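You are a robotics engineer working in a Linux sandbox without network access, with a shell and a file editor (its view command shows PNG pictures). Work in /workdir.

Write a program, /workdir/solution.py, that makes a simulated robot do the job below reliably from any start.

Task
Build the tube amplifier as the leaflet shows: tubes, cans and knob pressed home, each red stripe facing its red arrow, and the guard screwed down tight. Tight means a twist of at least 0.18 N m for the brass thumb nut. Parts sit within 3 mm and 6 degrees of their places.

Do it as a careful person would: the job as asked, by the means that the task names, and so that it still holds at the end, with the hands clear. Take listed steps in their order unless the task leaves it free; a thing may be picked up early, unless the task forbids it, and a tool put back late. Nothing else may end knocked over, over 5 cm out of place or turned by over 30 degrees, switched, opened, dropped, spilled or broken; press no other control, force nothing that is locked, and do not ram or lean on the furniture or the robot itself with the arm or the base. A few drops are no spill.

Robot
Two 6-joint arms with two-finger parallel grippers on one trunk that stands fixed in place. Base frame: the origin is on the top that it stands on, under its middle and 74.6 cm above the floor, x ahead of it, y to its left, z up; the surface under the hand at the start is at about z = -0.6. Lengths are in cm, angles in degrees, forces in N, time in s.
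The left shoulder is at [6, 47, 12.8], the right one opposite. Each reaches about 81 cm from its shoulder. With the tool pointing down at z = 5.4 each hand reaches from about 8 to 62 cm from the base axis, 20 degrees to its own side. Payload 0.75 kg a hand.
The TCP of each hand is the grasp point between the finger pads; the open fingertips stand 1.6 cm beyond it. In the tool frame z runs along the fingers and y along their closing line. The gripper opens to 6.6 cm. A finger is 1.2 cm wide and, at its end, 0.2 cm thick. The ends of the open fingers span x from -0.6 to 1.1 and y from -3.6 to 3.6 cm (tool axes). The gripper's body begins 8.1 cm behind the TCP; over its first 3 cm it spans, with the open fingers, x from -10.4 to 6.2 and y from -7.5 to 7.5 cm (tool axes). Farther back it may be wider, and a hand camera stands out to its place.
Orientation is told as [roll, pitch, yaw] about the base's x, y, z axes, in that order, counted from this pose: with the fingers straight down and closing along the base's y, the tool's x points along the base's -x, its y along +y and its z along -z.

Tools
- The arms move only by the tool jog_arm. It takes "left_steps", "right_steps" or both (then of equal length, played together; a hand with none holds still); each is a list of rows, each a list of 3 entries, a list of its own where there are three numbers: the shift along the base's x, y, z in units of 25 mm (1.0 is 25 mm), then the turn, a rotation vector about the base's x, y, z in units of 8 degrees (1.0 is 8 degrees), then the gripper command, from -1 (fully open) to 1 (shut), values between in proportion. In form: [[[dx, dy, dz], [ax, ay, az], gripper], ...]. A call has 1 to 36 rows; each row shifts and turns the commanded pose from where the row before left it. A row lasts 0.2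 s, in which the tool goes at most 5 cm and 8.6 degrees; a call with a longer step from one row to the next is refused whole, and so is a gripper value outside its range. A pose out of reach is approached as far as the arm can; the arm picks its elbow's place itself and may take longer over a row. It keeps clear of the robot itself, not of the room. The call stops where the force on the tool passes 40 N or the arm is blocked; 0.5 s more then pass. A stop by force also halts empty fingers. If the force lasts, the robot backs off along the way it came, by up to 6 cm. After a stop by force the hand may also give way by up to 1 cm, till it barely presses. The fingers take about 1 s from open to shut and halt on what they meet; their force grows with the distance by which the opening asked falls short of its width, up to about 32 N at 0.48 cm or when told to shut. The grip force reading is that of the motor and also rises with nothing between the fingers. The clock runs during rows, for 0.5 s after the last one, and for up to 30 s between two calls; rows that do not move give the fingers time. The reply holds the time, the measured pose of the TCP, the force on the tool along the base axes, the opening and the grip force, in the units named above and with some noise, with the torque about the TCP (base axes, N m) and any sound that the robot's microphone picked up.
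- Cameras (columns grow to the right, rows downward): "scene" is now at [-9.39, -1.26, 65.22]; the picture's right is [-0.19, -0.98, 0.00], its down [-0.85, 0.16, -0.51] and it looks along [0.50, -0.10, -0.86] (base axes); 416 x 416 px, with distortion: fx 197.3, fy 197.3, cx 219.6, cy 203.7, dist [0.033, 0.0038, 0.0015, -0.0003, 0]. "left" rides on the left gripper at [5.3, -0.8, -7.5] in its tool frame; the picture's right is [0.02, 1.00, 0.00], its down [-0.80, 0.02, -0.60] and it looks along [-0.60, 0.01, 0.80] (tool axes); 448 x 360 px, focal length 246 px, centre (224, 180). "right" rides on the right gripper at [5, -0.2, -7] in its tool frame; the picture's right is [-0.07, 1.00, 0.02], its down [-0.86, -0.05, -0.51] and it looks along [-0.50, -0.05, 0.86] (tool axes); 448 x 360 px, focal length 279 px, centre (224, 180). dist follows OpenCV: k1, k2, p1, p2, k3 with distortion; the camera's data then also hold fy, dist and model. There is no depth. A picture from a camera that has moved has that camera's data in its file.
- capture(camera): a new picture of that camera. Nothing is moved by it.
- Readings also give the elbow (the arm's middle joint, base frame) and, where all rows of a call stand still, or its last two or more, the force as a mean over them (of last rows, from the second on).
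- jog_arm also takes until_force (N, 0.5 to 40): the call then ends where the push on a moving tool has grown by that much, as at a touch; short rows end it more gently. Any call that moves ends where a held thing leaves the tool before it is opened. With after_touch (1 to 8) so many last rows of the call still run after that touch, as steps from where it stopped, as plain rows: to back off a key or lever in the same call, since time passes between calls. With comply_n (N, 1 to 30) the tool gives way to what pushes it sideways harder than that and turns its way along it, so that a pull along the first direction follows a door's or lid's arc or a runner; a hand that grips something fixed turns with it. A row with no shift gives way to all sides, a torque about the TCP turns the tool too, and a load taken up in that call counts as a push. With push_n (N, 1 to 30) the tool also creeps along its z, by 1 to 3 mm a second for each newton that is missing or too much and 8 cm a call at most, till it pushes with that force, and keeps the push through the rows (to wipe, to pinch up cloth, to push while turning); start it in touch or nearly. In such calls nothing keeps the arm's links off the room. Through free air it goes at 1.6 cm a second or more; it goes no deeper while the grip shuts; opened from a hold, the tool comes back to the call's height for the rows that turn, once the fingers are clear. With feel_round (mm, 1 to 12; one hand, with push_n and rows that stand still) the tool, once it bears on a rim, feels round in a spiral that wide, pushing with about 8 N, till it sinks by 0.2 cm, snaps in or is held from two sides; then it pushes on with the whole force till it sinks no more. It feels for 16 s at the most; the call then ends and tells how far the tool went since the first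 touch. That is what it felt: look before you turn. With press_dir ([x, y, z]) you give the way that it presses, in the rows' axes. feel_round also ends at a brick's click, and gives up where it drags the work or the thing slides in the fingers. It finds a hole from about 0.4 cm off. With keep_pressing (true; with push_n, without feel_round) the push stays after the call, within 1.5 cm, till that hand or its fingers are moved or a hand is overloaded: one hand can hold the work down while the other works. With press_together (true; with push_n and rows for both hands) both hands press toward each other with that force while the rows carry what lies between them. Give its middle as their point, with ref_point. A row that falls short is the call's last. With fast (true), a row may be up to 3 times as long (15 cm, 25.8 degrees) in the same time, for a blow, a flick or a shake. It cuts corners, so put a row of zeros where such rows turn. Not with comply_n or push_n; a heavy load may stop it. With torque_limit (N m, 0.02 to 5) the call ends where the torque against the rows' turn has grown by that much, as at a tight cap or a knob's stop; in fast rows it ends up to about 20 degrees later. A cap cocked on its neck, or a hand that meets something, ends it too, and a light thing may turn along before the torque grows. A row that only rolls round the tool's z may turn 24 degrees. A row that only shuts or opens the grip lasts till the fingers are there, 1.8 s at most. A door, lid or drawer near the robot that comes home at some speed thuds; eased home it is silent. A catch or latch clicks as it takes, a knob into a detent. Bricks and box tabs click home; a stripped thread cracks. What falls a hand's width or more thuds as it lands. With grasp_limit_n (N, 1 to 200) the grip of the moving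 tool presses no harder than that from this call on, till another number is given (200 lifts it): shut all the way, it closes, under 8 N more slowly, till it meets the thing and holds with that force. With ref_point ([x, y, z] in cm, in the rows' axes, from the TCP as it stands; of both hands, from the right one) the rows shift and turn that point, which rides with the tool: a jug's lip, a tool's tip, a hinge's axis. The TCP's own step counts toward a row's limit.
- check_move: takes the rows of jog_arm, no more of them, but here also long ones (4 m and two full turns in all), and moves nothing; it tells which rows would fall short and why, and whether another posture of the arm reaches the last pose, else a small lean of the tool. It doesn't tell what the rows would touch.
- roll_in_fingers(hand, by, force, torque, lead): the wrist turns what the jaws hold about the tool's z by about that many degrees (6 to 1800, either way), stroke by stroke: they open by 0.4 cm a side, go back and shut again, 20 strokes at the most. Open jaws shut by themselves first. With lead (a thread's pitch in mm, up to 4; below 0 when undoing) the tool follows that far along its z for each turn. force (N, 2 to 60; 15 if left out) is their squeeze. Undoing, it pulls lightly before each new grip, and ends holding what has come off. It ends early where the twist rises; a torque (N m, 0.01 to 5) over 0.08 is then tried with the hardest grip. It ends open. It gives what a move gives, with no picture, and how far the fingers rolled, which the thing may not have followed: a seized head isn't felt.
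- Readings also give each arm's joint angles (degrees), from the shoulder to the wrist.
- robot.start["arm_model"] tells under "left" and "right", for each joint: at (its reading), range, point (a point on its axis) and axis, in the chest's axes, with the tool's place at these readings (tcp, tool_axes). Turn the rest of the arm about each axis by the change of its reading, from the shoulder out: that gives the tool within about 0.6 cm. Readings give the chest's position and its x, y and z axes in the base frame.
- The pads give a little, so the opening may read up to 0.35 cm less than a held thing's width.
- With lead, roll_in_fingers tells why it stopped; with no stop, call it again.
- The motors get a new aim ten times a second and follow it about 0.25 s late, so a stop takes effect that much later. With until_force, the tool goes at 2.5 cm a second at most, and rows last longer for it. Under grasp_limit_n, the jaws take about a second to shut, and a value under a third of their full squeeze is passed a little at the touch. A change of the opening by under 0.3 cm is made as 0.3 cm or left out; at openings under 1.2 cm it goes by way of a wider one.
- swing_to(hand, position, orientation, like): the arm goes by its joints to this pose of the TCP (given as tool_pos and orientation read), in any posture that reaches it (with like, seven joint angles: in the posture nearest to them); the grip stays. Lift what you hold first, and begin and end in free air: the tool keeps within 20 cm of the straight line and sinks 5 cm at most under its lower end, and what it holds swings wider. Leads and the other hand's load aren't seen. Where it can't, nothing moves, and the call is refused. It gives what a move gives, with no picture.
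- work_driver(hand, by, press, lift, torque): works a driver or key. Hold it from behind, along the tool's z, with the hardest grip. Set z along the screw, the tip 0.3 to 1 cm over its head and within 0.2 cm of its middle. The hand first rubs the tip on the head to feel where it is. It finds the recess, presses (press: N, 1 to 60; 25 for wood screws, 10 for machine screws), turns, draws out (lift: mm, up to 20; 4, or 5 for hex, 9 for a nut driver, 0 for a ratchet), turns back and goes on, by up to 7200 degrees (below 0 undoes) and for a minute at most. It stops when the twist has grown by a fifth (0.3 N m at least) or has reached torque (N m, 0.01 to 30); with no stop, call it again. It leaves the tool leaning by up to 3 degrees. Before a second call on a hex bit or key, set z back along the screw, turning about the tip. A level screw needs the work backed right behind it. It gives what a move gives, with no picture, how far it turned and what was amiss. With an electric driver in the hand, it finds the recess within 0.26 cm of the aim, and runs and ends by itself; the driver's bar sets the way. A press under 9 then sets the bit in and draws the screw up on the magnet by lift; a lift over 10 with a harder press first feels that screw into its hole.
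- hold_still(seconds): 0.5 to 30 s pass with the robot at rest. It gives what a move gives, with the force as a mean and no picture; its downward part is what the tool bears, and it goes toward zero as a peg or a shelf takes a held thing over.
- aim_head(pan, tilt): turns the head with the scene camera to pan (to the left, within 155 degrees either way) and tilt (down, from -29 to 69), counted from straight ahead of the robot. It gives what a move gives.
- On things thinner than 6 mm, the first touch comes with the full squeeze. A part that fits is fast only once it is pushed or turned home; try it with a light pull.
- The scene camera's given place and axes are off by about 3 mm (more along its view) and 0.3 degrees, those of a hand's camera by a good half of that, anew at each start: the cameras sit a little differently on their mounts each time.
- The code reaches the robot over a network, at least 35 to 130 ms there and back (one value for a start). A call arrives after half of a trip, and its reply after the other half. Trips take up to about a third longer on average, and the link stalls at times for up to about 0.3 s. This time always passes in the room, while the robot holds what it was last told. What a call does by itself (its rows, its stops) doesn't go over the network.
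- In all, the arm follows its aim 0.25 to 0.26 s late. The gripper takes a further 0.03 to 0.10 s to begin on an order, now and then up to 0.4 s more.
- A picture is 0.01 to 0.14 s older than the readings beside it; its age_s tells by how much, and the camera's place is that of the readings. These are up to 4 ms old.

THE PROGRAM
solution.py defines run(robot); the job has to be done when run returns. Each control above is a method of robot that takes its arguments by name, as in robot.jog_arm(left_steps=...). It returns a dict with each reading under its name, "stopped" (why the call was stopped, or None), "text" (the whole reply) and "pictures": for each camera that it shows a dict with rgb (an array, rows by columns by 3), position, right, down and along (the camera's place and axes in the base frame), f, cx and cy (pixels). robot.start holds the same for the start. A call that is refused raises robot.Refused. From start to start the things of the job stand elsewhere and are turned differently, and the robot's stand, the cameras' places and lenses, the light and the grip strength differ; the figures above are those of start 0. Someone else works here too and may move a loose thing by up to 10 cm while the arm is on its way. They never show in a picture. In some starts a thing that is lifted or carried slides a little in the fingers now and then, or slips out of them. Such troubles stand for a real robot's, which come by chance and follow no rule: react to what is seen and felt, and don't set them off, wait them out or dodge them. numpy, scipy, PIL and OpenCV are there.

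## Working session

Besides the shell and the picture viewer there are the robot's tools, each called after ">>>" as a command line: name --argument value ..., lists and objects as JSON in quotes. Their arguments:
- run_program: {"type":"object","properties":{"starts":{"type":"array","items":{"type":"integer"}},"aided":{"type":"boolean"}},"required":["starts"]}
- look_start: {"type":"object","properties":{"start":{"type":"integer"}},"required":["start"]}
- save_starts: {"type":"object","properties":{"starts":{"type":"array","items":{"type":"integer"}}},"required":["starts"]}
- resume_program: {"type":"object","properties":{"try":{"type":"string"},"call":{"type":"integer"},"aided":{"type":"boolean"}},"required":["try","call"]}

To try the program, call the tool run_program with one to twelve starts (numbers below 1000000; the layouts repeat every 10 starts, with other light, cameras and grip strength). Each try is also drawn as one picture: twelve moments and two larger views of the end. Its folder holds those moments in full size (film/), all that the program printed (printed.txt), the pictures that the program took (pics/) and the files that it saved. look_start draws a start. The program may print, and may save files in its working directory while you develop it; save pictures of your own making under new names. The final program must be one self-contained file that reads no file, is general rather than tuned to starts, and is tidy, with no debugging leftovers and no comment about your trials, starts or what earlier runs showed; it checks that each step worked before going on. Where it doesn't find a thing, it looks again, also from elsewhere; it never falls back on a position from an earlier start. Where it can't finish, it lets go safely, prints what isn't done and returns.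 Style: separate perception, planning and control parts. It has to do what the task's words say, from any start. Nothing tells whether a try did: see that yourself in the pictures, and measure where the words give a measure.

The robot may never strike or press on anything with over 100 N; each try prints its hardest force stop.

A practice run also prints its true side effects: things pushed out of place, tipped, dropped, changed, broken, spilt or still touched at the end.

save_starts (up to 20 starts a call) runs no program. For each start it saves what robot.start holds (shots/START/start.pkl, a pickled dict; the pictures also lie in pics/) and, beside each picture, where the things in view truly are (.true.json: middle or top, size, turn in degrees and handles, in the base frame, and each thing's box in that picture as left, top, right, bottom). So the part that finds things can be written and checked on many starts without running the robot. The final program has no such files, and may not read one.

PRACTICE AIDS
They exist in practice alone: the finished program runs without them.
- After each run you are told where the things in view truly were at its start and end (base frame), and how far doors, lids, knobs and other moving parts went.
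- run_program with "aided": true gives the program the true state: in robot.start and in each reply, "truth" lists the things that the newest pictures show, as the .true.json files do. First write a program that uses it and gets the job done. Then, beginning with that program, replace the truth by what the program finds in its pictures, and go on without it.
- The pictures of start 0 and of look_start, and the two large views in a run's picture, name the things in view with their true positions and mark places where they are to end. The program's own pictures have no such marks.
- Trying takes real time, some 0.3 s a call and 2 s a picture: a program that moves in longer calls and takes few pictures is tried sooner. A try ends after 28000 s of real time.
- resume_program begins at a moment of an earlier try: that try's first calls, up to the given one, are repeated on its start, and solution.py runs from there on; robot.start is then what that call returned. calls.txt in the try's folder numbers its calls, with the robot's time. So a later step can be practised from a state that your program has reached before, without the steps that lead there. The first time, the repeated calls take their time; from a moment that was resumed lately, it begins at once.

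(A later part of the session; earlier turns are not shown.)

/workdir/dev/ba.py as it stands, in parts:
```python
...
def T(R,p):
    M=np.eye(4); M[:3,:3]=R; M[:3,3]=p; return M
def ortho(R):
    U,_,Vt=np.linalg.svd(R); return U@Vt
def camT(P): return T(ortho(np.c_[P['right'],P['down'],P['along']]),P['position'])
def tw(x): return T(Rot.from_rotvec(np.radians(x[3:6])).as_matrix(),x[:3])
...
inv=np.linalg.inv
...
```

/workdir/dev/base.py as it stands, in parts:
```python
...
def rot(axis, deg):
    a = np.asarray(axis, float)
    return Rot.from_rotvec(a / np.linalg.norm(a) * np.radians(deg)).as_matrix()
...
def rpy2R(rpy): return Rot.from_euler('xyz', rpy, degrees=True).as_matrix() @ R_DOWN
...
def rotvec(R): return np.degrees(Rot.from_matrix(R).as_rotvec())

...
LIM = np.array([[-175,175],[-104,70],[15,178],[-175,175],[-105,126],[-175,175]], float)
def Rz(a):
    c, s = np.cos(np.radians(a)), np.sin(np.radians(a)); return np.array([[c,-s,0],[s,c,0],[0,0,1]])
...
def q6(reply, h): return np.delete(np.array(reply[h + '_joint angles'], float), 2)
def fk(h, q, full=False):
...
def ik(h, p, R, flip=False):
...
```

```bash
cd /workdir/dev && cat > cal.py <<'EOF'
from ba import *
np.set_printoptions(precision=3,suppress=True,linewidth=170)
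L=pickle.load(open('../runs/004_start6/log.pkl','rb'))[:23]
m,Ms=pickle.load(open('ba.pkl','rb'))
h='left'
qs=[q6(e['last'],h) for e in L]; Ps=[e['reply']['pictures'][h] for e in L]
Tt=[T(rpy2R(e['last'][h+'_orientation']),e['last'][h+'_tool_pos']) for e in L]
for q,t,P in list(zip(qs,Tt,Ps))[:8]:
    p,R=fk(h,q); mo=inv(t)@camT(P); print(p-t[:3,3],rotvec(R@t[:3,:3].T),mo[:3,3],rotvec(mo[:3,:3]))
mo=np.mean([inv(t)@camT(P) for t,P in zip(Tt,Ps)],0); mo[:3,:3]=ortho(mo[:3,:3])
Tt=[camT(P)@inv(mo) for P in Ps]
LIM[2,0]=0
qs=[ik(h,t[:3,3],t[:3,:3]) for t in Tt]
def grav(q):
    p,R,O,A,Rs=fk(h,q,True)
    pts=[(0.79,O[1]+Rs[1]@[2,0,20.6],1),(0.32,O[2]+Rs[2][:,2]*10.5,2),(0.41,O[2]+Rs[2][:,2]*25.1,3),(0.115,O[3]+R[:,2]*4.7,4),(0.6,p+R@[-1.5,0,-9.],5)]
    return np.array([sum(np.dot(np.cross(c-O[j],[0,0,-9.81*mm]),A[j])/100 for mm,c,k in pts if k>=j) for j in range(6)])
G=[grav(q) for q in qs]
C=T(Rz(-77),[44,18.8,4.8])
def run(names):
    sig=dict(ch=[.05,.05,1,.01,.01,.4],s=[.003],off=[2]*6,sag=[.3,.3,.3,1,1,1],cam=[.2,.2,.3,.2,.2,.2],bl=[.5]*6,base=[.3,.3,.3,1,1,1],gain=[1]*6,tool=[.3,.3,.3,2,2,2],sin=[.5]*12)
    sz=np.cumsum([0]+[len(sig[n]) for n in names])
    def un(x):
        d={k:np.zeros(len(v)) for k,v in sig.items()}; d.update({n:x[sz[i]:sz[i+1]]*sig[n] for i,n in enumerate(names)}); return d
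    def res(x):
        d=un(x); out=[]
        for q,g,M in zip(qs,G,Ms):
            qr=np.radians(q)
            p,R=fk(h,q+d['off']+d['sag']*g+d['bl']*np.tanh(g/.02)+d['gain']*qr+d['sin'][:6]*np.sin(qr)+d['sin'][6:]*np.cos(qr))
            Tc=tw(d['base'])@T(R,p)@tw(d['tool'])@mo@tw(d['cam']); M=M.copy(); M[:3,3]*=1+d['s'][0]
            E=inv(C@tw(d['ch']))@Tc@M; out.append(np.r_[E[:3,3],rotvec(E[:3,:3])])
        return np.array(out)
    o=least_squares(lambda x:np.r_[(res(x)/[.02,.02,.03,.1,.1,.03]).ravel(),x],np.zeros(sz[-1]),loss='soft_l1',f_scale=2)
    print(names,'cost',o.cost,'rms',res(o.x).std(0)); print({k:v for k,v in un(o.x).items() if k in names}); return res(o.x)
run(['ch','s','off','cam'])
r=run(['ch','s','off','cam','sag'])
print(np.c_[r,qs])
run(['ch','s','off','cam','sag','bl'])
run(['ch','s','off','cam','sag','gain'])
run(['ch','s','off','cam','sag','base'])
run(['ch','s','off','cam','sag','tool'])
EOF
time python3 cal.py
```

```text
[0.034 0.014 0.05 ] [ 0.054 -0.057 -0.112] [ 5.256  0.234 -7.314] [-31.406 -25.618  85.807]
[ 0.035  0.018 -0.033] [ 0.023  0.058 -0.056] [ 5.282  0.237 -7.287] [-31.562 -25.671  85.724]
[ 0.016  0.045 -0.042] [0.006 0.063 0.074] [ 5.251  0.22  -7.275] [-31.477 -25.682  85.663]
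[0.004 0.025 0.021] [ 0.044 -0.033  0.006] [ 5.228  0.22  -7.31 ] [-31.412 -25.629  85.759]
[0.    0.028 0.01 ] [0.043 0.008 0.032] [ 5.212  0.224 -7.281] [-31.468 -25.594  85.724]
[-0.012  0.029  0.046] [0.039 0.019 0.042] [ 5.239  0.244 -7.308] [-31.497 -25.62   85.685]
[0.012 0.034 0.009] [ 0.062 -0.004 -0.003] [ 5.231  0.225 -7.287] [-31.497 -25.577  85.713]
[-0.015 -0.011  0.001] [ 0.036 -0.04   0.009] [ 5.217  0.218 -7.281] [-31.555 -25.491  85.716]
['ch', 's', 'off', 'cam'] cost 81.99354512641985 rms [0.016 0.017 0.024 0.107 0.099 0.035]
{'ch': array([ 0.116,  0.127,  0.84 ,  0.018,  0.011, -0.714]), 's': array([-0.023]), 'off': array([ 0.722, -0.183,  0.361, -1.137, -1.452,  0.774]), 'cam': array([-0.031,  0.256,  0.141, -0.039, -0.003, -0.012])}
['ch', 's', 'off', 'cam', 'sag'] cost 74.69544359851379 rms [0.018 0.017 0.018 0.086 0.085 0.036]
{'ch': array([ 0.09 ,  0.101,  0.756,  0.016,  0.014, -0.719]), 's': array([-0.022]), 'off': array([ 0.718, -0.452,  0.022, -1.123, -1.416,  0.768]), 'sag': array([-0.   ,  0.031,  0.113,  0.379,  0.168, -0.069]), 'cam': array([-0.037,  0.211,  0.203, -0.018, -0.007, -0.014])}
[[  -0.035   -0.016   -0.022    0.001    0.25     0.026   54.81    28.444   57.394  -34.727  106.826  -82.38 ]
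 [  -0.014    0.006   -0.006    0.123    0.08    -0.004   37.285   26.647   60.322  -11.515   98.609  -95.664]
 [   0.019    0.055    0.041    0.17     0.062   -0.01    15.06    39.885   35.491   11.897  114.351 -113.022]
 [  -0.006   -0.002   -0.033    0.032    0.007    0.022   31.94    36.28    26.081  -13.397  121.212 -106.548]
 [  -0.001   -0.018   -0.009    0.102    0.134    0.04    36.557   27.434   59.121   -8.443  104.204  -66.37 ]
 [   0.017    0.025   -0.008    0.055   -0.017    0.015   12.627   15.882   76.764   13.864   92.787  -89.798]
 [   0.001    0.001    0.009   -0.       0.174   -0.049   31.943   26.459   41.223  -10.021  120.349  -74.331]
 [  -0.007   -0.002   -0.022    0.102    0.106    0.031   36.209   26.341   58.395   -3.171  107.731  -36.078]
 [   0.034    0.003    0.01     0.099   -0.099    0.017   17.403   -2.888   99.892   13.224   79.776  -56.566]
 [   0.012   -0.007   -0.009    0.018    0.124   -0.009   33.199   21.187   49.699   -4.08   120.983  -40.395]
 [  -0.009   -0.007    0.001    0.029    0.125    0.004   35.799   24.968   59.506    2.876  107.134   -5.136]
 [   0.031    0.009   -0.02    -0.025   -0.158   -0.101   33.476  -13.029  110.392    5.307   70.909  -10.379]
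 [   0.007   -0.009    0.027   -0.123    0.042   -0.035   35.438   18.821   53.551    3.294  119.772   -4.653]
 [   0.007   -0.012    0.006    0.054    0.098   -0.004   35.503   24.068   61.313    9.411  101.787   35.21 ]
 [  -0.037   -0.023    0.006    0.145    0.088    0.082   55.774   -2.636   99.844   -9.713   74.138   55.208]
 [  -0.012    0.018   -0.022   -0.003    0.035    0.      38.921   19.87    52.064   10.54   114.771   41.249]
 [   0.019    0.029    0.002    0.197    0.124    0.018   19.819   39.612   38.232   35.822  114.955   70.982]
 [  -0.009   -0.012    0.018    0.061    0.014    0.025   35.817   25.099   62.735   11.411   93.591   75.   ]
 [  -0.025   -0.011   -0.012    0.297    0.001   -0.038   60.302   22.035   66.867  -14.54    91.447   97.247]
 [  -0.012    0.001    0.       0.044    0.026   -0.007   41.099   25.947   42.223   11.916  110.263   83.83 ]
 [  -0.003    0.006    0.016    0.116    0.097    0.008   17.502   20.521   72.387   35.355   87.527   85.711]
 [   0.013   -0.       0.024    0.107    0.011   -0.014   36.05    22.348   64.668    9.281   87.099  104.68 ]
 [   0.016    0.004    0.005   -0.028    0.037   -0.053   40.926   35.361   25.558    9.163  112.068  113.598]]
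['ch', 's', 'off', 'cam', 'sag', 'bl'] cost 74.04283469042 rms [0.018 0.018 0.017 0.083 0.084 0.037]
{'ch': array([ 0.091,  0.102,  0.757,  0.016,  0.014, -0.721]), 's': array([-0.022]), 'off': array([ 0.716, -0.423, -0.024, -1.12 , -1.41 ,  0.768]), 'sag': array([ 0.   ,  0.031,  0.124,  0.319,  0.061, -0.022]), 'cam': array([-0.038,  0.211,  0.2  , -0.011, -0.009, -0.014]), 'bl': array([-0.   , -0.026, -0.002,  0.013,  0.013, -0.011])}
['ch', 's', 'off', 'cam', 'sag', 'gain'] cost 72.11230336135834 rms [0.019 0.017 0.018 0.082 0.086 0.036]
{'ch': array([ 0.068,  0.078,  0.736,  0.016,  0.013, -0.718]), 's': array([-0.02]), 'off': array([ 0.61 , -0.733, -0.008, -1.123, -1.287,  0.771]), 'sag': array([-0.   ,  0.068,  0.05 ,  0.56 ,  0.211,  0.11 ]), 'cam': array([-0.039,  0.177,  0.245, -0.023, -0.008, -0.014]), 'gain': array([ 0.175, -0.01 ,  0.144,  0.114,  0.007,  0.027])}
['ch', 's', 'off', 'cam', 'sag', 'base'] cost 50.97616364164139 rms [0.013 0.014 0.019 0.085 0.071 0.033]
{'ch': array([-0.006,  0.004,  0.641, -0.   ,  0.   , -0.353]), 's': array([-0.021]), 'off': array([ 0.742, -0.513, -0.196, -1.213, -1.431,  0.704]), 'sag': array([-0.   ,  0.017,  0.146,  0.127,  0.1  , -0.141]), 'cam': array([-0.043,  0.223,  0.162, -0.033,  0.03 ,  0.014]), 'base': array([-0.096, -0.244, -0.055, -0.002,  0.352,  0.447])}
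['ch', 's', 'off', 'cam', 'sag', 'tool'] cost 74.17937433884046 rms [0.018 0.017 0.018 0.086 0.085 0.036]
{'ch': array([ 0.09 ,  0.1  ,  0.757,  0.016,  0.014, -0.718]), 's': array([-0.022]), 'off': array([ 0.718, -0.453,  0.025, -1.123, -1.416,  0.386]), 'sag': array([-0.   ,  0.031,  0.113,  0.376,  0.165, -0.07 ]), 'cam': array([-0.012,  0.064,  0.1  , -0.01 ,  0.001, -0.004]), 'tool': array([-0.182, -0.019, -0.005,  0.012, -0.008, -0.386])}
real	0m7.133s
user	0m7.237s
sys	0m0.084s
```

```bash
cd /workdir && cat > dev/e3.py <<'EOF'
def run(robot):
    np.set_printoptions(precision=2,suppress=True,linewidth=200)
    h='left'; r=robot.start
    p=np.array(r[h+'_tool_pos']); R=rpy2R(r[h+'_orientation'])
    out=[]
    def show(tag,r,p,R):
        P=robot.capture(camera=h)['pictures'][h] if tag.startswith('*') else None
        pm=np.array(r[h+'_tool_pos']); Rm=rpy2R(r[h+'_orientation'])
        print(tag,'t',r['clock'],'cmd',p,'err',pm-p,rotvec(Rm@R.T),'dq',q6(r,h)-ik(h,p,R),'F',r[h+'_force'],r[h+'_ft_torque'],r['stopped'], '' if P is None else (P['position'],np.degrees(P['along'])))
        out.append((tag,p.copy(),R.copy(),{k:v for k,v in r.items() if k!='pictures'}))
    p=np.array([38,30,22.]); R=rpy2R([0,0,-30])
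    r=robot.swing_to(hand=h,position=p.tolist(),orientation=[0,0,-30]); print(r['text']); show('*swing',r,p,R)
    for k in range(4):
        r=robot.hold_still(seconds=1); show('*hold',r,p,R)
    def step(d,n=1,still=0,tag=''):
        nonlocal p
        d=np.array(d,float)
        r=robot.jog_arm(left_steps=[[(d/n/2.5).tolist(),[0,0,0],-1]]*n+[[[0,0,0],[0,0,0],-1]]*still); p=p+d; show(tag,r,p,R)
    rad=Rz(-28)@X; tan=Rz(-28)@Y
    for ax,nm in((rad,'rad'),(tan,'tan'),(Z,'z')):
        step(ax*3,3,0,nm+'3')
        r=robot.hold_still(seconds=1); show('hold',r,p,R)
        r=robot.hold_still(seconds=5); show('hold',r,p,R)
        for k in range(3): step(ax*.1,1,0,nm+'+')
        for k in range(10): step(-ax*.15,1,0,nm+'-')
        step(-ax*3,10,2,nm+'-3')
    rng=np.random.default_rng(0)
    for k in range(30):
        p1=np.array([rng.uniform(20,50),rng.uniform(20,55),rng.uniform(22,30)]); R1=rpy2R([rng.uniform(-30,30),rng.uniform(-50,20),rng.uniform(-80,50)])
        if any(ik(h,p+(p1-p)*t,rot(rotvec(R1@R.T),t*np.linalg.norm(rotvec(R1@R.T)))@R) is None for t in np.linspace(0,1,8)): continue
        w=rotvec(R1@R.T); n=int(max(np.linalg.norm(p1-p)/3,np.linalg.norm(w)/6))+1
        r=robot.jog_arm(left_steps=[[((p1-p)/n/2.5).tolist(),(w/n/8).tolist(),-1]]*n); p,R=p1,R1; show('big',r,p,R)
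        r=robot.hold_still(seconds=1); show('hold',r,p,R)
    pickle.dump(out,open('out.pkl','wb'))
EOF
cat dev/base.py dev/e3.py > solution.py
```

```text
(no output)
```

>>> run_program --starts '[6]'

```text
start 6: the program ran to its end; ended at 191 s after 115 calls; force stops 0; side effects: none; picture: runs/005_start6/film.png
truly, at the start (base frame, cm): amplifier chassis middle [44.0, 18.8, 9.0], turned -77.0 degrees; guard pillar middle [45.8, -5.1, 5.8], turned -138.0 degrees; guard pillar middle [43.5, -11.1, 5.8], turned 70.0 degrees; tube guard middle [23.8, -7.9, 2.4], turned -94.0 degrees; large vacuum tube middle [45.7, 42.5, 2.3], turned 171.0 degrees; large vacuum tube middle [51.6, 38.1, 2.3], turned -28.0 degrees; small vacuum tube middle [23.4, 37.7, 0.8], turned -167.0 degrees; small vacuum tube middle [18.1, 56.7, 0.8], turned -14.0 degrees; capacitor can middle [49.2, 50.1, 2.0], turned 66.0 degrees; capacitor can middle [23.2, 59.2, 1.0], turned 112.0 degrees; brass thumb nut middle [19.3, -8.6, 1.6], turned -132.0 degrees; brass thumb nut middle [24.0, 14.4, 1.6], turned -154.0 degrees; volume knob middle [19.7, 36.8, 0.7], turned -107.0 degrees; amplifier project board middle [38.5, 15.2, 1.3], turned -99.0 degrees; duster middle [25.6, -39.5, 1.3], its own corners [[20.1, -36.7, 1.1], [19.7, -44.9, -0.1], [34.4, -34.0, -0.1], [30.1, -26.2, 0.1]], 32% lying open; amplifier leaflet middle [69.8, 29.8, 13.6], turned -97.0 degrees
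truly, at the end (base frame, cm): amplifier chassis middle [44.0, 18.8, 9.0], turned -77.0 degrees; guard pillar middle [45.8, -5.1, 5.8], turned -138.0 degrees; guard pillar middle [43.5, -11.1, 5.8], turned 70.0 degrees; tube guard middle [23.8, -7.9, 2.4], turned -94.0 degrees; large vacuum tube middle [45.7, 42.5, 2.3], turned 171.0 degrees; large vacuum tube middle [51.6, 38.1, 2.3], turned -28.0 degrees; small vacuum tube middle [23.4, 37.7, 0.8], turned -167.0 degrees; small vacuum tube middle [18.1, 56.7, 0.8], turned -14.0 degrees; capacitor can middle [49.2, 50.1, 2.0], turned 66.0 degrees; capacitor can middle [23.2, 59.2, 1.0], turned 112.0 degrees; brass thumb nut middle [19.3, -8.6, 1.6], turned -132.0 degrees; brass thumb nut middle [24.0, 14.4, 1.6], turned -154.0 degrees; volume knob middle [19.7, 36.8, 0.7], turned -107.0 degrees; amplifier leaflet middle [69.8, 29.8, 13.6], turned -97.0 degrees; amplifier project board middle [38.5, 15.2, 1.3], turned -99.0 degrees; duster middle [25.6, -39.5, 1.3], its own corners [[20.1, -36.7, 1.1], [19.7, -44.9, -0.1], [34.4, -34.0, -0.1], [30.1, -26.2, 0.1]], 32% lying open
 
hold t 160.9 cmd [46.64 27.91 23.  ] err [ 0.13  0.38 -0.53] [ 0.68  0.58 -0.04] dq [-0.34  0.55  0.06 -0.31  0.34 -0.41] F [-12.7, 3.9, -7.1] [-0.02, -0.22, 0.0] None 
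big t 162.5 cmd [44.29 39.62 24.31] err [ 0.08  0.1  -0.29] [ 0.41  0.54 -0.1 ] dq [ 0.01  0.52 -0.07 -0.24  0.27 -0.12] F [-12.9, 1.3, -6.8] [-0.11, -0.19, -0.03] None 
hold t 164.1 cmd [44.29 39.62 24.31] err [ 0.06  0.15 -0.27] [ 0.41  0.64 -0.  ] dq [-0.09  0.52 -0.17 -0.34  0.47 -0.12] F [-13.3, 0.6, -7.4] [-0.05, -0.25, 0.02] None 
big t 166.8 cmd [48.77 32.93 26.42] err [ 0.31  0.33 -0.48] [-0.03  0.7   0.49] dq [-0.63  0.69 -0.21  0.23  0.08 -0.16] F [-16.2, 6.5, -9.4] [-0.09, -0.21, -0.03] None 
hold t 168.4 cmd [48.77 32.93 26.42] err [ 0.3   0.33 -0.43] [0.16 0.58 0.36] dq [-0.53  0.79 -0.31  0.03  0.18 -0.26] F [-16.8, 7.5, -9.8] [-0.12, -0.2, -0.07] None 
big t 172.1 cmd [32.2  51.85 22.34] err [ 0.47 -0.05 -0.39] [ 0.14  1.23 -0.32] dq [-0.18  1.64 -0.63  0.17  0.09 -0.6 ] F [7.4, -2.7, 3.4] [-0.06, 0.23, 0.11] None 
hold t 173.7 cmd [32.2  51.85 22.34] err [ 0.42 -0.01 -0.38] [ 0.18  1.14 -0.22] dq [-0.18  1.54 -0.53  0.07 -0.01 -0.5 ] F [9.1, -2.3, 2.7] [-0.06, 0.13, 0.01] None 
big t 175.9 cmd [20.3  32.78 22.63] err [ 0.11  0.52 -0.22] [0.63 0.56 0.28] dq [-1.05 -0.38  0.65  0.22  0.13 -0.97] F [-0.9, 6.2, -5.3] [-0.21, 0.03, -0.12] None 
hold t 177.4 cmd [20.3  32.78 22.63] err [ 0.05  0.48 -0.23] [0.65 0.46 0.09] dq [-0.75 -0.38  0.65  0.22  0.13 -0.87] F [-0.7, 6.2, -4.0] [-0.07, 0.09, -0.07] None 
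big t 180.2 cmd [48.31 24.44 28.92] err [ 0.05  0.29 -0.64] [0.79 0.57 0.64] dq [-0.01 -0.01  0.89 -0.79 -0.28  0.32] F [-11.9, 3.4, -7.1] [0.02, -0.12, 0.07] None 
hold t 181.8 cmd [48.31 24.44 28.92] err [ 0.08  0.24 -0.59] [0.62 0.65 0.46] dq [-0.11  0.19  0.49 -0.49 -0.08  0.22] F [-13.7, 3.1, -9.1] [0.02, -0.2, 0.18] None 
big t 184.5 cmd [34.67 54.18 28.21] err [ 0.49  0.03 -0.36] [-0.47  1.02 -0.02] dq [ 0.16  1.53 -0.75  0.16  0.33  0.09] F [8.1, 1.4, 6.1] [-0.1, 0.19, -0.03] None 
hold t 186.1 cmd [34.67 54.18 28.21] err [ 0.44  0.16 -0.39] [-0.4   1.06  0.13] dq [-0.14  1.53 -0.65  0.06  0.33  0.09] F [6.6, 2.1, 5.4] [-0.08, 0.09, -0.01] None 
big t 189.2 cmd [46.44 37.87 24.75] err [-0.08  0.47 -0.5 ] [0.17 0.97 0.68] dq [-0.67  0.23  0.39  0.24  0.48 -0.17] F [-8.6, 1.4, -4.7] [0.13, 0.24, 0.04] None 
hold t 190.8 cmd [46.44 37.87 24.75] err [-0.04  0.3  -0.48] [0.04 0.98 0.03] dq [-0.67  0.33  0.19  0.74  0.48 -0.97] F [-9.2, 1.3, -3.9] [0.09, 0.2, 0.01] None
```

```bash
cd /workdir; cut -c1-230 $(ls -d runs/*|tail -1)/printed.txt | sed 's/array//g; s/  */ /g' | head -112
```

```text
clock: 1.1
left_tool_pos: [37.6, 30.11, 21.53]
left_orientation: [0.1, 1.0, -30.0]
left_force: [-8.4, 3.3, -4.1]
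left_ft_torque: [0.16, 0.14, 0.03]
left_opening: 6.6
left_grip_force: 0.0
left_joint angles: [28.2, 0.5, 0.0, 91.9, -0.1, 88.7, -1.9]
left_elbow: [11.5, 44.09, 42.8]
right_tool_pos: [30.04, -47.0, 32.59]
right_orientation: [0.0, 0.3, -0.1]
right_force: [0.6, -0.2, 0.5]
right_ft_torque: [0.08, -0.03, 0.03]
right_opening: 6.6
right_grip_force: 0.0
right_joint angles: [0.0, -19.3, 0.0, 90.9, 0.0, 108.8, 0.1]
right_elbow: [1.7, -47.0, 43.09]
chest position: [-0.0, -0.02, 12.79]
chest axes: [[1.0, 0.0, 0.0], [0.0, 1.0, 0.0], [0.0, 0.0, 1.0]]
head pan, tilt: [23.7, 57.5]
*swing t 1.1 cmd [38. 30. 22.] err [-0.4 0.11 -0.47] [ 0.59 0.82 -0. ] dq [ 0.22 -0.05 0.98 -0.1 0.17 0.12] F [-8.4, 3.3, -4.1] [0.16, 0.14, 0.03] None (([33.35, 32.87, 28.9 ]), ([ 30.84, -13.32, -46.41]))
*hold t 2.8 cmd [38. 30. 22.] err [-0.33 0.1 -0.47] [ 0.54 0.73 -0.1 ] dq [ 0.22 0.05 0.88 -0.1 0.07 0.02] F [-9.9, 4.8, -4.6] [0.16, 0.17, 0.05] None (([33.37, 32.86, 28.89]), ([ 30.87, -13.36, -46.38]))
*hold t 4.4 cmd [38. 30. 22.] err [-0.33 0.1 -0.47] [ 0.54 0.73 -0.1 ] dq [ 0.22 0.05 0.88 -0.1 0.07 0.02] F [-10.0, 3.5, -3.8] [0.15, 0.22, 0.03] None (([33.37, 32.86, 28.89]), ([ 30.87, -13.36, -46.38]))
*hold t 6.0 cmd [38. 30. 22.] err [-0.33 0.1 -0.47] [ 0.54 0.73 -0.1 ] dq [ 0.22 0.05 0.88 -0.1 0.07 0.02] F [-9.9, 4.1, -4.1] [0.16, 0.18, 0.03] None (([33.37, 32.86, 28.89]), ([ 30.87, -13.36, -46.38]))
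*hold t 7.6 cmd [38. 30. 22.] err [-0.33 0.1 -0.47] [ 0.54 0.73 -0.1 ] dq [ 0.22 0.05 0.88 -0.1 0.07 0.02] F [-8.7, 4.4, -4.5] [0.15, 0.2, 0.05] None (([33.37, 32.86, 28.89]), ([ 30.87, -13.36, -46.38]))
rad3 t 8.8 cmd [40.65 28.59 22. ] err [-0.29 0.09 -0.55] [ 0.39 0.47 -0.1 ] dq [ 0.12 -0.15 1.27 -0.1 -0.52 0.02] F [-11.4, 5.2, -5.8] [-0.02, -0.23, 0.0] None 
hold t 10.4 cmd [40.65 28.59 22. ] err [-0.25 0.07 -0.54] [ 0.34 0.38 -0.1 ] dq [ 0.12 -0.05 1.07 -0.1 -0.42 0.02] F [-9.9, 4.6, -5.7] [-0.05, -0.25, 0.0] None 
hold t 16.0 cmd [40.65 28.59 22. ] err [-0.25 0.07 -0.54] [ 0.34 0.38 -0.1 ] dq [ 0.12 -0.05 1.07 -0.1 -0.42 0.02] F [-10.4, 5.1, -6.2] [-0.08, -0.27, 0.01] None 
rad+ t 16.7 cmd [40.74 28.54 22. ] err [-0.26 0.1 -0.53] [ 0.34 0.38 -0.1 ] dq [ 0.12 -0.14 1.23 -0.1 -0.48 0.02] F [-10.5, 5.6, -6.1] [-0.08, -0.23, 0.03] None 
rad+ t 17.5 cmd [40.83 28.5 22. ] err [-0.25 0.08 -0.49] [ 0.34 0.38 -0.1 ] dq [ 0.12 -0.14 1.09 -0.1 -0.45 0.02] F [-10.8, 5.1, -5.6] [-0.02, -0.2, -0.01] None 
rad+ t 18.3 cmd [40.91 28.45 22. ] err [-0.22 0.08 -0.53] [ 0.34 0.38 -0.1 ] dq [ 0.12 -0.04 1.05 -0.1 -0.41 0.02] F [-10.5, 5.4, -6.3] [-0.05, -0.25, 0.02] None 
rad- t 19.0 cmd [40.78 28.52 22. ] err [-0.08 0.01 -0.53] [ 0.34 0.38 -0.1 ] dq [ 0.12 0.26 0.66 -0.1 -0.32 0.02] F [-6.5, 3.1, -3.8] [-0.04, -0.18, 0.02] None 
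rad- t 19.8 cmd [40.65 28.59 22. ] err [ 0.05 -0.06 -0.53] [ 0.34 0.38 -0.1 ] dq [ 0.12 0.55 0.27 -0.1 -0.22 0.02] F [2.7, -2.6, 2.8] [0.07, -0.01, -0.02] None 
rad- t 20.6 cmd [40.52 28.66 22. ] err [ 0.1 -0.12 -0.63] [ 0.44 0.56 -0.1 ] dq [ 0.12 0.85 0.09 -0.1 -0.13 0.02] F [6.0, -3.3, 3.3] [0.1, 0.11, 0.0] None 
rad- t 21.3 cmd [40.38 28.73 22. ] err [ 0.16 -0.14 -0.74] [ 0.59 0.82 -0.1 ] dq [ 0.12 1.14 0. -0.1 -0.15 0.02] F [6.9, -4.5, 4.1] [0.06, 0.09, 0.01] None 
rad- t 22.1 cmd [40.25 28.8 22. ] err [ 0.17 -0.13 -1. ] [ 0.79 1.16 -0.1 ] dq [ 0.12 1.43 0.12 -0.1 -0.06 0.02] F [9.3, -5.0, 3.9] [0.13, 0.18, -0.02] None 
rad- t 22.9 cmd [40.12 28.87 22. ] err [ 0.21 -0.18 -1.21] [ 0.94 1.42 -0.1 ] dq [ 0.12 1.73 0.05 -0.1 -0.07 0.02] F [10.7, -5.8, 4.5] [0.19, 0.19, 0.0] None 
rad- t 23.6 cmd [39.99 28.94 22. ] err [ 0.24 -0.2 -1.33] [ 0.95 1.64 -0.1 ] dq [ 0.12 1.92 0.07 -0.1 -0.09 0.02] F [9.1, -5.7, 2.8] [0.06, 0.02, -0.02] None 
rad- t 24.4 cmd [39.85 29.01 22. ] err [ 0.33 -0.24 -1.35] [ 0.95 1.64 -0.1 ] dq [ 0.12 2.11 -0.2 -0.1 -0.01 0.02] F [11.7, -6.3, 2.9] [0.07, -0.1, 0.0] None 
rad- t 25.3 cmd [39.72 29.08 22. ] err [ 0.27 -0.18 -1.3 ] [ 0.95 1.64 -0.1 ] dq [ 0.12 2.1 -0.17 -0.1 0.07 0.02] F [11.9, -6.3, 3.6] [0.04, -0.05, 0.0] None 
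rad- t 26.0 cmd [39.59 29.15 22. ] err [ 0.31 -0.22 -1.31] [ 1. 1.73 -0.1 ] dq [ 0.12 2.19 -0.34 -0.1 0.15 0.02] F [11.3, -6.7, 3.7] [0.08, 0.02, 0.01] None 
rad-3 t 29.0 cmd [36.94 30.56 22. ] err [ 0.27 -0.17 -1.05] [ 1. 1.73 -0.1 ] dq [ 0.02 1.92 -0.32 -0.1 0.3 -0.08] F [8.3, -6.3, 3.1] [0.19, 0.14, 0.01] None 
tan3 t 30.2 cmd [38.35 33.21 22. ] err [ 0.12 -0.15 -1.09] [ 0.78 1.74 -0.1 ] dq [0.22 1.78 0.06 0. 0.16 0.02] F [7.6, -4.0, 1.4] [0.05, 0.1, 0.0] None 
hold t 31.7 cmd [38.35 33.21 22. ] err [ 0.14 -0.1 -1.09] [ 0.78 1.74 -0.1 ] dq [ 0.12 1.78 0.06 0. 0.16 -0.08] F [6.6, -3.8, 0.5] [0.07, 0.09, 0.01] None 
hold t 37.3 cmd [38.35 33.21 22. ] err [ 0.14 -0.1 -1.09] [ 0.78 1.74 -0.1 ] dq [ 0.12 1.78 0.06 0. 0.16 -0.08] F [6.8, -2.5, 0.7] [0.08, 0.11, 0.03] None 
tan+ t 38.0 cmd [38.4 33.3 22. ] err [ 0.13 -0.13 -1.1 ] [ 0.78 1.74 -0.1 ] dq [ 0.18 1.76 0.08 0. 0.16 -0.02] F [3.8, -2.9, -1.3] [0.04, 0.02, 0.02] None 
tan+ t 38.8 cmd [38.44 33.39 22. ] err [ 0.12 -0.13 -1.09] [ 0.78 1.74 -0.1 ] dq [0.14 1.74 0.1 0. 0.15 0.04] F [3.8, -1.4, -1.1] [0.03, 0.01, 0.04] None 
tan+ t 39.6 cmd [38.49 33.48 22. ] err [ 0.12 -0.16 -1.11] [ 0.78 1.74 -0.1 ] dq [0.2 1.72 0.12 0. 0.15 0. ] F [2.9, -2.5, -0.6] [0.01, 0.05, 0.06] None 
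tan- t 40.3 cmd [38.42 33.34 22. ] err [ 0.2 -0. -1.11] [ 0.78 1.74 -0.1 ] dq [-0.14 1.75 0.09 0. 0.16 -0.24] F [5.7, -2.4, 0.4] [0.05, 0.05, 0.03] None 
tan- t 41.1 cmd [38.35 33.21 22. ] err [ 0.21 0.06 -1.09] [ 0.78 1.74 -0.1 ] dq [-0.18 1.78 0.06 0. 0.16 -0.38] F [6.4, -1.0, -0.6] [0.06, 0.09, -0.01] None 
tan- t 41.9 cmd [38.28 33.08 22. ] err [ 0.23 0.04 -1.09] [ 0.78 1.74 -0.1 ] dq [-0.23 1.8 0.04 0. 0.16 -0.33] F [6.1, -1.6, -0.4] [0.07, 0.08, 0.0] None 
tan- t 42.6 cmd [38.21 32.95 22. ] err [ 0.23 0.03 -1.1 ] [ 0.78 1.74 -0.1 ] dq [-0.17 1.82 0.01 0. 0.17 -0.37] F [4.8, -1.6, 0.2] [0.08, 0.09, -0.04] None 
tan- t 43.4 cmd [38.14 32.81 22. ] err [ 0.26 0.04 -1.11] [ 0.78 1.74 -0.1 ] dq [-0.22 1.84 -0.01 0. 0.17 -0.42] F [6.3, -1.7, 1.1] [0.08, 0.1, -0.02] None 
tan- t 44.2 cmd [38.07 32.68 22. ] err [ 0.29 0.09 -1.09] [ 0.78 1.74 -0.1 ] dq [-0.26 1.86 -0.04 0. 0.17 -0.36] F [6.7, -2.3, 0.1] [0.07, 0.08, -0.04] None 
tan- t 44.9 cmd [38. 32.55 22. ] err [ 0.28 0.11 -1.1 ] [ 0.78 1.74 -0.1 ] dq [-0.3 1.88 -0.06 0. 0.18 -0.4 ] F [6.0, -2.4, 0.3] [0.07, 0.07, -0.02] None 
tan- t 45.7 cmd [37.93 32.42 22. ] err [ 0.28 0.06 -1.11] [ 0.78 1.74 -0.1 ] dq [-0.25 1.9 -0.08 0. 0.18 -0.35] F [7.7, -3.1, 1.4] [0.09, 0.11, -0.02] None 
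tan- t 46.5 cmd [37.86 32.29 22. ] err [ 0.28 0.04 -1.09] [ 0.86 1.69 -0.1 ] dq [-0.19 1.82 -0.1 0. 0.18 -0.39] F [8.3, -2.8, 1.9] [0.07, 0.08, -0.01] None 
tan- t 47.2 cmd [37.79 32.15 22. ] err [ 0.29 -0. -1.09] [ 0.86 1.69 -0.1 ] dq [-0.14 1.83 -0.12 0. 0.19 -0.34] F [7.9, -2.7, 2.3] [0.09, 0.12, -0.05] None 
tan-3 t 50.2 cmd [36.38 29.5 22. ] err [ 0.33 0.08 -1.11] [ 1.04 1.59 -0.1 ] dq [-0.34 1.88 -0.08 -0.1 0.19 -0.44] F [7.7, -3.3, 0.6] [0.1, 0.02, -0.01] None 
z3 t 51.4 cmd [36.38 29.5 25. ] err [ 0.21 0.08 -1.54] [ 1.29 2.03 -0.1 ] dq [-0.24 1.78 0.87 -0.1 -0.25 -0.34] F [-0.7, 0.8, -5.5] [-0.08, -0.23, 0.0] None 
hold t 52.9 cmd [36.38 29.5 25. ] err [ 0.2 0.08 -1.51] [ 1.29 2.03 -0.1 ] dq [-0.24 1.78 0.77 -0.1 -0.15 -0.34] F [-0.7, 0.2, -6.8] [-0.08, -0.23, 0.02] None 
hold t 58.5 cmd [36.38 29.5 25. ] err [ 0.2 0.08 -1.5 ] [ 1.29 2.03 -0.1 ] dq [-0.24 1.78 0.77 -0.1 -0.15 -0.34] F [-0.5, 1.2, -6.7] [-0.03, -0.25, -0.01] None 
z+ t 59.2 cmd [36.38 29.5 25.1 ] err [ 0.21 0.06 -1.52] [ 1.29 2.03 -0.1 ] dq [-0.24 1.77 0.88 -0.1 -0.25 -0.34] F [-0.7, 0.9, -6.3] [-0.09, -0.24, -0.01] None 
z+ t 60.0 cmd [36.38 29.5 25.2 ] err [ 0.24 0.09 -1.5 ] [ 1.24 1.94 -0.1 ] dq [-0.24 1.76 0.79 -0.1 -0.14 -0.34] F [-0.7, 0.5, -6.9] [-0.06, -0.22, -0.03] None 
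z+ t 60.8 cmd [36.38 29.5 25.3 ] err [ 0.21 0.06 -1.45] [ 1.24 1.94 -0.1 ] dq [-0.24 1.74 0.79 -0.1 -0.14 -0.34] F [-0.7, 0.9, -5.9] [-0.1, -0.25, -0.02] None 
z- t 61.5 cmd [36.38 29.5 25.15] err [ 0.22 0.06 -1.27] [ 1.24 1.94 -0.1 ] dq [-0.24 1.76 0.38 -0.1 0.25 -0.34] F [1.5, -0.4, -3.7] [0.06, -0.06, -0.01] None 
z- t 62.3 cmd [36.38 29.5 25. ] err [ 0.29 0.04 -1.12] [ 1.14 1.77 -0.1 ] dq [-0.24 1.78 0.07 -0.1 0.35 -0.34] F [7.2, -3.5, 1.9] [0.14, 0.18, -0.01] None 
z- t 63.1 cmd [36.38 29.5 24.85] err [ 0.34 -0.01 -0.99] [ 1.04 1.59 -0.1 ] dq [-0.24 1.8 -0.24 -0.1 0.44 -0.34] F [9.3, -5.8, 4.1] [0.18, 0.16, -0.02] None 
z- t 63.8 cmd [36.38 29.5 24.7 ] err [ 0.37 -0.03 -0.91] [ 0.99 1.51 -0.1 ] dq [-0.24 1.82 -0.35 -0.1 0.43 -0.34] F [9.7, -6.0, 5.1] [0.17, 0.19, 0.03] None 
z- t 64.6 cmd [36.38 29.5 24.55] err [ 0.38 -0. -0.95] [ 0.99 1.51 -0.1 ] dq [-0.24 1.84 -0.35 -0.1 0.42 -0.34] F [9.2, -4.9, 5.4] [0.15, 0.17, -0.01] None 
z- t 65.4 cmd [36.38 29.5 24.4 ] err [ 0.37 -0.01 -1.01] [ 1.04 1.59 -0.1 ] dq [-0.24 1.85 -0.15 -0.1 0.3 -0.34] F [9.6, -6.5, 4.6] [0.16, 0.17, -0.03] None 
z- t 66.1 cmd [36.38 29.5 24.25] err [ 0.39 -0.01 -0.96] [ 0.99 1.51 -0.1 ] dq [-0.24 1.86 -0.36 -0.1 0.39 -0.34] F [10.3, -5.6, 5.2] [0.15, 0.19, 0.0] None 
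z- t 66.9 cmd [36.38 29.5 24.1 ] err [ 0.34 -0.02 -1.01] [ 1.04 1.59 -0.1 ] dq [-0.24 1.87 -0.26 -0.1 0.38 -0.34] F [9.8, -5.9, 5.2] [0.21, 0.18, -0.03] None 
z- t 67.7 cmd [36.38 29.5 23.95] err [ 0.37 -0.02 -0.95] [ 1.04 1.59 -0.1 ] dq [-0.24 1.88 -0.35 -0.1 0.37 -0.34] F [9.5, -5.1, 4.0] [0.18, 0.16, -0.01] None 
z- t 68.4 cmd [36.38 29.5 23.8 ] err [ 0.34 -0. -1.1 ] [ 1.09 1.68 -0.1 ] dq [-0.24 1.89 -0.15 -0.1 0.26 -0.34] F [11.2, -5.1, 4.4] [0.18, 0.19, 0.01] None 
z-3 t 71.4 cmd [36.38 29.5 20.8 ] err [ 0.28 0.04 -0.95] [ 0.99 1.51 -0.1 ] dq [-0.24 1.76 -0.23 -0.1 0.27 -0.34] F [10.1, -5.6, 3.6] [0.17, 0.19, -0.01] None 
big t 74.6 cmd [39.11 29.44 22.33] err [ 0.28 0.06 -0.94] [ 1.05 1.56 -0.49] dq [-0.02 1.82 -0.54 -0.42 0.71 -0.31] F [10.7, -4.1, 2.9] [0.17, 0.18, -0.13] None 
hold t 76.1 cmd [39.11 29.44 22.33] err [ 0.28 0.07 -0.95] [ 1.05 1.57 -0.39] dq [-0.02 1.82 -0.44 -0.42 0.61 -0.21] F [10.6, -3.1, 4.3] [0.16, 0.22, -0.11] None 
big t 81.3 cmd [38.2 45.53 26.35] err [ 0.27 -0.12 -0.8 ] [0.14 1.44 0.02] dq [ 0.08 1.3 0.08 0.13 0.01 -0. ] F [9.3, -3.2, 4.3] [-0.02, 0.22, 0.13] None 
hold t 82.8 cmd [38.2 45.53 26.35] err [ 0.26 -0.08 -0.8 ] [ 0.15 1.34 -0.09] dq [-0.02 1.3 0.18 0.13 -0.09 -0.1 ] F [8.1, -2.6, 4.1] [-0.05, 0.17, 0.07] None 
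big t 86.6 cmd [45.72 21.18 27.84] err [ 0.16 0.37 -0.79] [ 0.77 0.66 -0.01] dq [-0.27 0.05 1.49 -0.52 -0.32 -0.77] F [-10.9, 5.7, -5.8] [0.06, 0.04, -0.02] None 
hold t 88.2 cmd [45.72 21.18 27.84] err [ 0.16 0.35 -0.74] [0.67 0.68 0.1 ] dq [-0.27 0.05 1.39 -0.52 -0.32 -0.57] F [-17.3, 8.4, -9.6] [0.01, -0.15, 0.02] None 
big t 90.5 cmd [28.99 34.79 22.23] err [ 0.23 0.07 -0.64] [ 0.47 1.09 -0.51] dq [-0.2 1.39 0.01 -0.11 0.11 -0.7 ] F [7.5, -1.9, 4.1] [0.07, 0.21, -0.12] None 
hold t 92.1 cmd [28.99 34.79 22.23] err [ 0.19 0.08 -0.66] [ 0.47 1.09 -0.51] dq [-0.2 1.19 0.11 -0.11 0.01 -0.7 ] F [8.3, -2.4, 4.0] [0.03, 0.18, -0.14] None 
big t 94.5 cmd [38.46 33.43 29.98] err [-0.09 0.22 -0.59] [ 0.09 0.82 -0.16] dq [-0.35 -0.24 1.54 0.43 -0.6 -0.15] F [-9.6, 7.1, -7.9] [-0.15, -0.12, -0.08] None 
hold t 96.0 cmd [38.46 33.43 29.98] err [ 0.03 0.17 -0.5 ] [ 0.19 0.73 -0.15] dq [-0.25 -0.04 1.14 0.23 -0.5 -0.25] F [-10.5, 7.2, -7.8] [-0.08, -0.21, -0.07] None 
big t 98.4 cmd [40.65 33.61 23.08] err [ 0.21 -0.05 -1.2 ] [1.16 1.54 0.15] dq [ 0.14 1.65 0.19 -0.42 0.14 0.26] F [10.2, -6.0, 4.4] [0.11, 0.13, 0.05] None 
hold t 99.9 cmd [40.65 33.61 23.08] err [ 0.2 -0.06 -1.22] [1.02 1.52 0.13] dq [ 0.04 1.65 0.29 -0.32 -0.06 0.16] F [10.3, -5.4, 3.8] [0.14, 0.21, 0.05] None 
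big t 101.9 cmd [34.58 51.13 29.47] err [-0.18 -0.08 -0.64] [ 0.1 0.55 -0.29] dq [ 0.2 -0.18 1.42 -0.32 -0.57 -0.39] F [-7.6, -2.8, -7.8] [0.13, -0.13, 0.08] None 
hold t 103.5 cmd [34.58 51.13 29.47] err [-0.24 0.05 -0.6 ] [-0.06 0.67 -0.22] dq [-0.1 -0.18 1.32 -0.22 -0.37 -0.49] F [-8.0, -3.2, -6.7] [0.15, -0.22, 0.09] None 
big t 106.2 cmd [37.83 31.83 25.13] err [-0.2 0.32 -0.58] [ 0.23 0.8 -0.46] dq [-0.43 -0.39 1.32 0.49 -0.75 -0.61] F [-5.5, 7.6, -5.4] [-0.15, 0.0, -0.13] None 
hold t 107.8 cmd [37.83 31.83 25.13] err [-0.15 0.22 -0.54] [ 0.39 0.6 -0.15] dq [-0.13 -0.09 1.02 0.19 -0.35 -0.11] F [-3.7, 5.8, -2.7] [-0.14, -0.01, -0.11] None 
big t 111.8 cmd [22.52 49.14 28.3 ] err [ 0.02 0.03 -0.25] [-0.23 -0.11 -0.22] dq [-0.19 -0.02 0.43 0.03 -0.53 -0.44] F [-4.3, -0.5, -4.9] [-0.04, -0.24, 0.01] None 
hold t 113.3 cmd [22.52 49.14 28.3 ] err [-0.02 0.12 -0.23] [-0.29 0.08 -0.28] dq [-0.39 -0.02 0.43 0.03 -0.43 -0.74] F [-4.7, -0.8, -4.2] [-0.04, -0.23, -0.01] None 
big t 115.9 cmd [30.08 25.26 25.6 ] err [ 0.09 0.25 -0.02] [ 0.3 0.59 -0.18] dq [-0.92 0.16 -0.3 0.95 0.95 -1.39] F [0.1, 0.7, 4.5] [0.07, 0.15, -0.02] None 
hold t 117.4 cmd [30.08 25.26 25.6 ] err [ 0.17 0.14 -0.05] [ 0.25 0.06 -0.15] dq [-0.52 0.16 0. 0.45 0.15 -0.89] F [1.5, 1.3, 5.1] [0.15, 0.2, -0.01] None 
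big t 120.6 cmd [32.14 26.95 22.73] err [-0.18 0.14 -0.52] [ 0.54 0.46 -0.53] dq [ 0.03 -0.04 0.94 0.13 -0.37 -0.4 ] F [-5.3, 7.2, -5.1] [-0.16, -0.05, -0.1] None 
hold t 122.1 cmd [32.14 26.95 22.73] err [-0.15 0.25 -0.52] [ 0.62 0.57 -0.28] dq [-0.17 -0.04 0.94 0.13 -0.17 -0.4 ] F [-5.4, 6.5, -5.2] [-0.15, -0.17, -0.11] None 
big t 124.5 cmd [25.99 52.97 24.92] err [ 0.01 -0.11 -0.39] [ 0.39 0.41 -0.37] dq [ 0.9 -0. 0.57 -0.62 -0.64 0.17] F [-4.8, -3.4, -5.6] [0.13, -0.1, 0.08] None 
hold t 126.1 cmd [25.99 52.97 24.92] err [-0.01 0.06 -0.4 ] [-0.25 0.4 -0.22] dq [-0.1 0.4 0.47 -0.02 -0.14 -0.53] F [-1.9, -3.2, -4.7] [0.15, -0.07, 0.11] None 
big t 127.6 cmd [33.21 53.41 26. ] err [-0.07 0.08 -0.4 ] [-0.1 0.33 -0.04] dq [-0.23 0.03 0.73 0.17 -0.4 -0.43] F [-7.4, -0.1, -7.0] [0.01, -0.25, -0.04] None 
hold t 129.2 cmd [33.21 53.41 26. ] err [-0.07 0.04 -0.38] [ 0.1 0.55 -0.11] dq [-0.03 0.13 0.53 -0.13 -0.2 -0.23] F [-7.9, -0.9, -6.5] [-0.04, -0.23, -0.04] None 
big t 131.3 cmd [48.47 36.1 28.06] err [ 0.06 0.4 -0.65] [0.02 0.6 0.1 ] dq [-0.62 0.06 1.09 0.31 -0.59 -0.48] F [-12.6, 4.4, -8.4] [-0.1, -0.19, -0.01] None 
hold t 132.9 cmd [48.47 36.1 28.06] err [ 0.14 0.34 -0.65] [0.02 0.6 0. ] dq [-0.62 0.26 0.89 0.31 -0.59 -0.58] F [-12.5, 3.7, -8.7] [-0.11, -0.23, -0.01] None 
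big t 134.9 cmd [32.44 45.71 27.69] err [ 0.52 -0.17 -0.44] [-0.04 1.29 -0.12] dq [-0.98 1.47 -0.65 0.86 -0.58 -0.96] F [6.2, -3.8, 3.3] [-0.17, -0.09, -0.2] None 
hold t 136.4 cmd [32.44 45.71 27.69] err [ 0.42 -0.09 -0.5 ] [ 0.25 1.36 -0.06] dq [-0.88 1.37 -0.35 0.66 -0.58 -0.96] F [8.3, -3.9, 4.2] [-0.15, 0.0, -0.13] None 
big t 139.6 cmd [24.46 54.04 29.12] err [ 0.1 -0.04 -0.44] [-0.01 0.17 -0.05] dq [ 0.52 -0.07 0.86 -0.23 -0.72 0.21] F [-3.6, -4.5, -7.5] [0.14, -0.16, 0.08] None 
hold t 141.2 cmd [24.46 54.04 29.12] err [ 0.09 -0. -0.44] [-0.16 0.04 -0.15] dq [ 0.12 0.03 0.76 0.07 -0.62 -0.19] F [-2.7, -4.2, -6.9] [0.14, -0.16, 0.09] None 
big t 144.9 cmd [44.06 52.32 24.13] err [ 0.07 0.19 -0.47] [-0.06 0.88 -0.25] dq [-0.35 0.59 0.09 0.26 0.03 -0.77] F [-10.3, 1.0, -5.4] [-0.03, -0.17, -0.07] None 
hold t 146.5 cmd [44.06 52.32 24.13] err [ 0.1 0.16 -0.46] [ 0.14 0.8 -0.02] dq [-0.15 0.59 0.09 -0.14 0.03 -0.27] F [-9.5, 0.9, -4.7] [-0.08, -0.05, -0.03] None 
big t 151.4 cmd [21.22 45.62 26.91] err [ 0.68 0.3 -0.15] [-0.11 0.28 0.82] dq [-0.94 1.41 -0.74 -0.15 -0.36 -0.3 ] F [9.0, 1.0, 3.5] [-0.05, -0.22, 0.07] None 
hold t 153.0 cmd [21.22 45.62 26.91] err [ 0.55 0.27 -0.1 ] [0.14 0.54 0.43] dq [-0.64 1.31 -0.74 -0.25 -0.06 -0.3 ] F [6.1, 0.5, 2.0] [-0.06, -0.28, 0.04] None 
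```

```bash
cd /workdir/dev && cat > fr.py <<'EOF'
from base import *
np.set_printoptions(precision=3,suppress=True,linewidth=170)
O=pickle.load(open('../runs/005_start6/out.pkl','rb')); h='left'
def grav(q):
    p,R,O,A,Rs=fk(h,q,True)
    pts=[(0.79,O[1]+Rs[1]@[2,0,20.6],1),(0.32,O[2]+Rs[2][:,2]*10.5,2),(0.41,O[2]+Rs[2][:,2]*25.1,3),(0.115,O[3]+R[:,2]*4.7,4),(0.6,p+R@[-1.5,0,-9.],5)]
    return np.array([sum(np.dot(np.cross(c-O[j],[0,0,-9.81*mm]),A[j])/100 for mm,c,k in pts if k>=j) for j in range(6)])
D=[];Tq=[];G=[];tags=[];QC=[]
for tag,p,R,r in O:
    if tag=='big': continue
    q=q6(r,h); qc=ik(h,p,R); pp,RR,Og,A,_=fk(h,q,True)
    F=np.array(r[h+'_force']);M=np.array(r[h+'_ft_torque'])
    Tq.append([A[j]@(np.cross(pp-Og[j],F)/100+M) for j in range(6)]); D.append(q-qc); G.append(grav(q)); tags.append(tag); QC.append(qc)
D,Tq,G,QC=map(np.array,(D,Tq,G,QC))
for j in range(6):
    A=np.c_[D[:,j],G[:,j],np.ones(len(D))]; c=np.linalg.lstsq(A,Tq[:,j],rcond=None)[0]
    print(j,'kp Nm/deg, grav, const',c,'Nm/rad',c[0]*57.3,'res',(A@c-Tq[:,j]).std())
n=29
S=np.sign(np.diff(QC,axis=0))[-n:]; big=abs(np.diff(QC,axis=0))[-n:]>3
for j in range(6):
    b=big[:,j];A=np.c_[S[b,j],G[-n:][b,j],np.ones(b.sum())]; y=D[-n:][b,j]; c=np.linalg.lstsq(A,y,rcond=None)[0]
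    print(j,'fric, sag/Nm, const',c,(A@c-y).std(), np.abs(G[:,j]).max()); print((y-A@c).round(2))
EOF
python3 fr.py
```

```text
0 kp Nm/deg, grav, const [0.477 0.    0.096] Nm/rad 27.34942481795988 res 0.4405953153562508
1 kp Nm/deg, grav, const [-0.239  0.219 -0.206] Nm/rad -13.677761692894855 res 0.6797184771597828
2 kp Nm/deg, grav, const [ 4.385  0.293 -2.242] Nm/rad 251.26397630913954 res 1.8186963163172902
3 kp Nm/deg, grav, const [ 0.028  0.26  -0.013] Nm/rad 1.5765278030315972 res 0.21232883951608
4 kp Nm/deg, grav, const [-2.875  1.967 -0.365] Nm/rad -164.74478414443743 res 1.5576323757674035
5 kp Nm/deg, grav, const [ 0.044 -0.225  0.011] Nm/rad 2.512452524511205 res 0.02398940106995254
0 fric, sag/Nm, const [-0.16  0.   -0.26] 0.20362595563849736 0.0
[ 0.08  0.08  0.15 -0.1   0.17  0.14  0.    0.29 -0.29 -0.1   0.25 -0.    0.39 -0.2  -0.46  0.21  0.27 -0.15  0.08  0.01 -0.11 -0.08 -0.33 -0.01 -0.04 -0.25]
1 fric, sag/Nm, const [-0.567  0.184 -0.074] 0.5506552279107589 7.110514346384882
[ 0.63  0.32 -0.62  0.32 -0.34  0.42 -1.25 -0.13 -0.83 -0.68  0.03 -0.28  0.31 -0.12  0.55 -0.51  0.45  0.44  0.62  0.15  0.21  0.62 -1.1  -0.23  0.72  0.31]
2 fric, sag/Nm, const [-0.288 -0.589  2.339] 0.5277930413657007 3.9293810227467922
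[-0.22 -0.32  0.68  0.19  0.43  0.41  0.71  1.04  0.27  0.42  0.54  0.02  0.37 -0.34 -0.39 -0.95 -0.24 -0.41 -0.78 -0.97 -0.5   0.57  0.04 -0.42 -0.13]
3 fric, sag/Nm, const [-0.043  0.559 -0.01 ] 0.27193726834536835 0.5638229769150706
[-0.27  0.04 -0.34  0.02 -0.32 -0.04 -0.12  0.09  0.53 -0.12  0.18 -0.2   0.2   0.32  0.25 -0.3  -0.12  0.29 -0.35 -0.04 -0.18 -0.25  0.04  0.69]
4 fric, sag/Nm, const [-0.027  0.699 -0.107] 0.29284612333196497 0.4860692286420982
[ 0.3   0.53 -0.14 -0.22 -0.02 -0.3  -0.15 -0.26 -0.28 -0.16 -0.11 -0.11 -0.11 -0.58 -0.51 -0.03  0.3   0.1   0.33  0.6   0.31  0.02  0.33 -0.18  0.11  0.22]
5 fric, sag/Nm, const [-0.046  1.222 -0.406] 0.3226269532975329 0.04296985204206094
[ 0.19  0.3  -0.16 -0.38  0.26  0.54 -0.15  0.38 -0.41 -0.41  0.06 -0.21  0.21 -0.12 -0.47  0.2   0.19  0.01 -0.28  0.02  0.11 -0.01 -0.4   0.54  0.53 -0.56]
```

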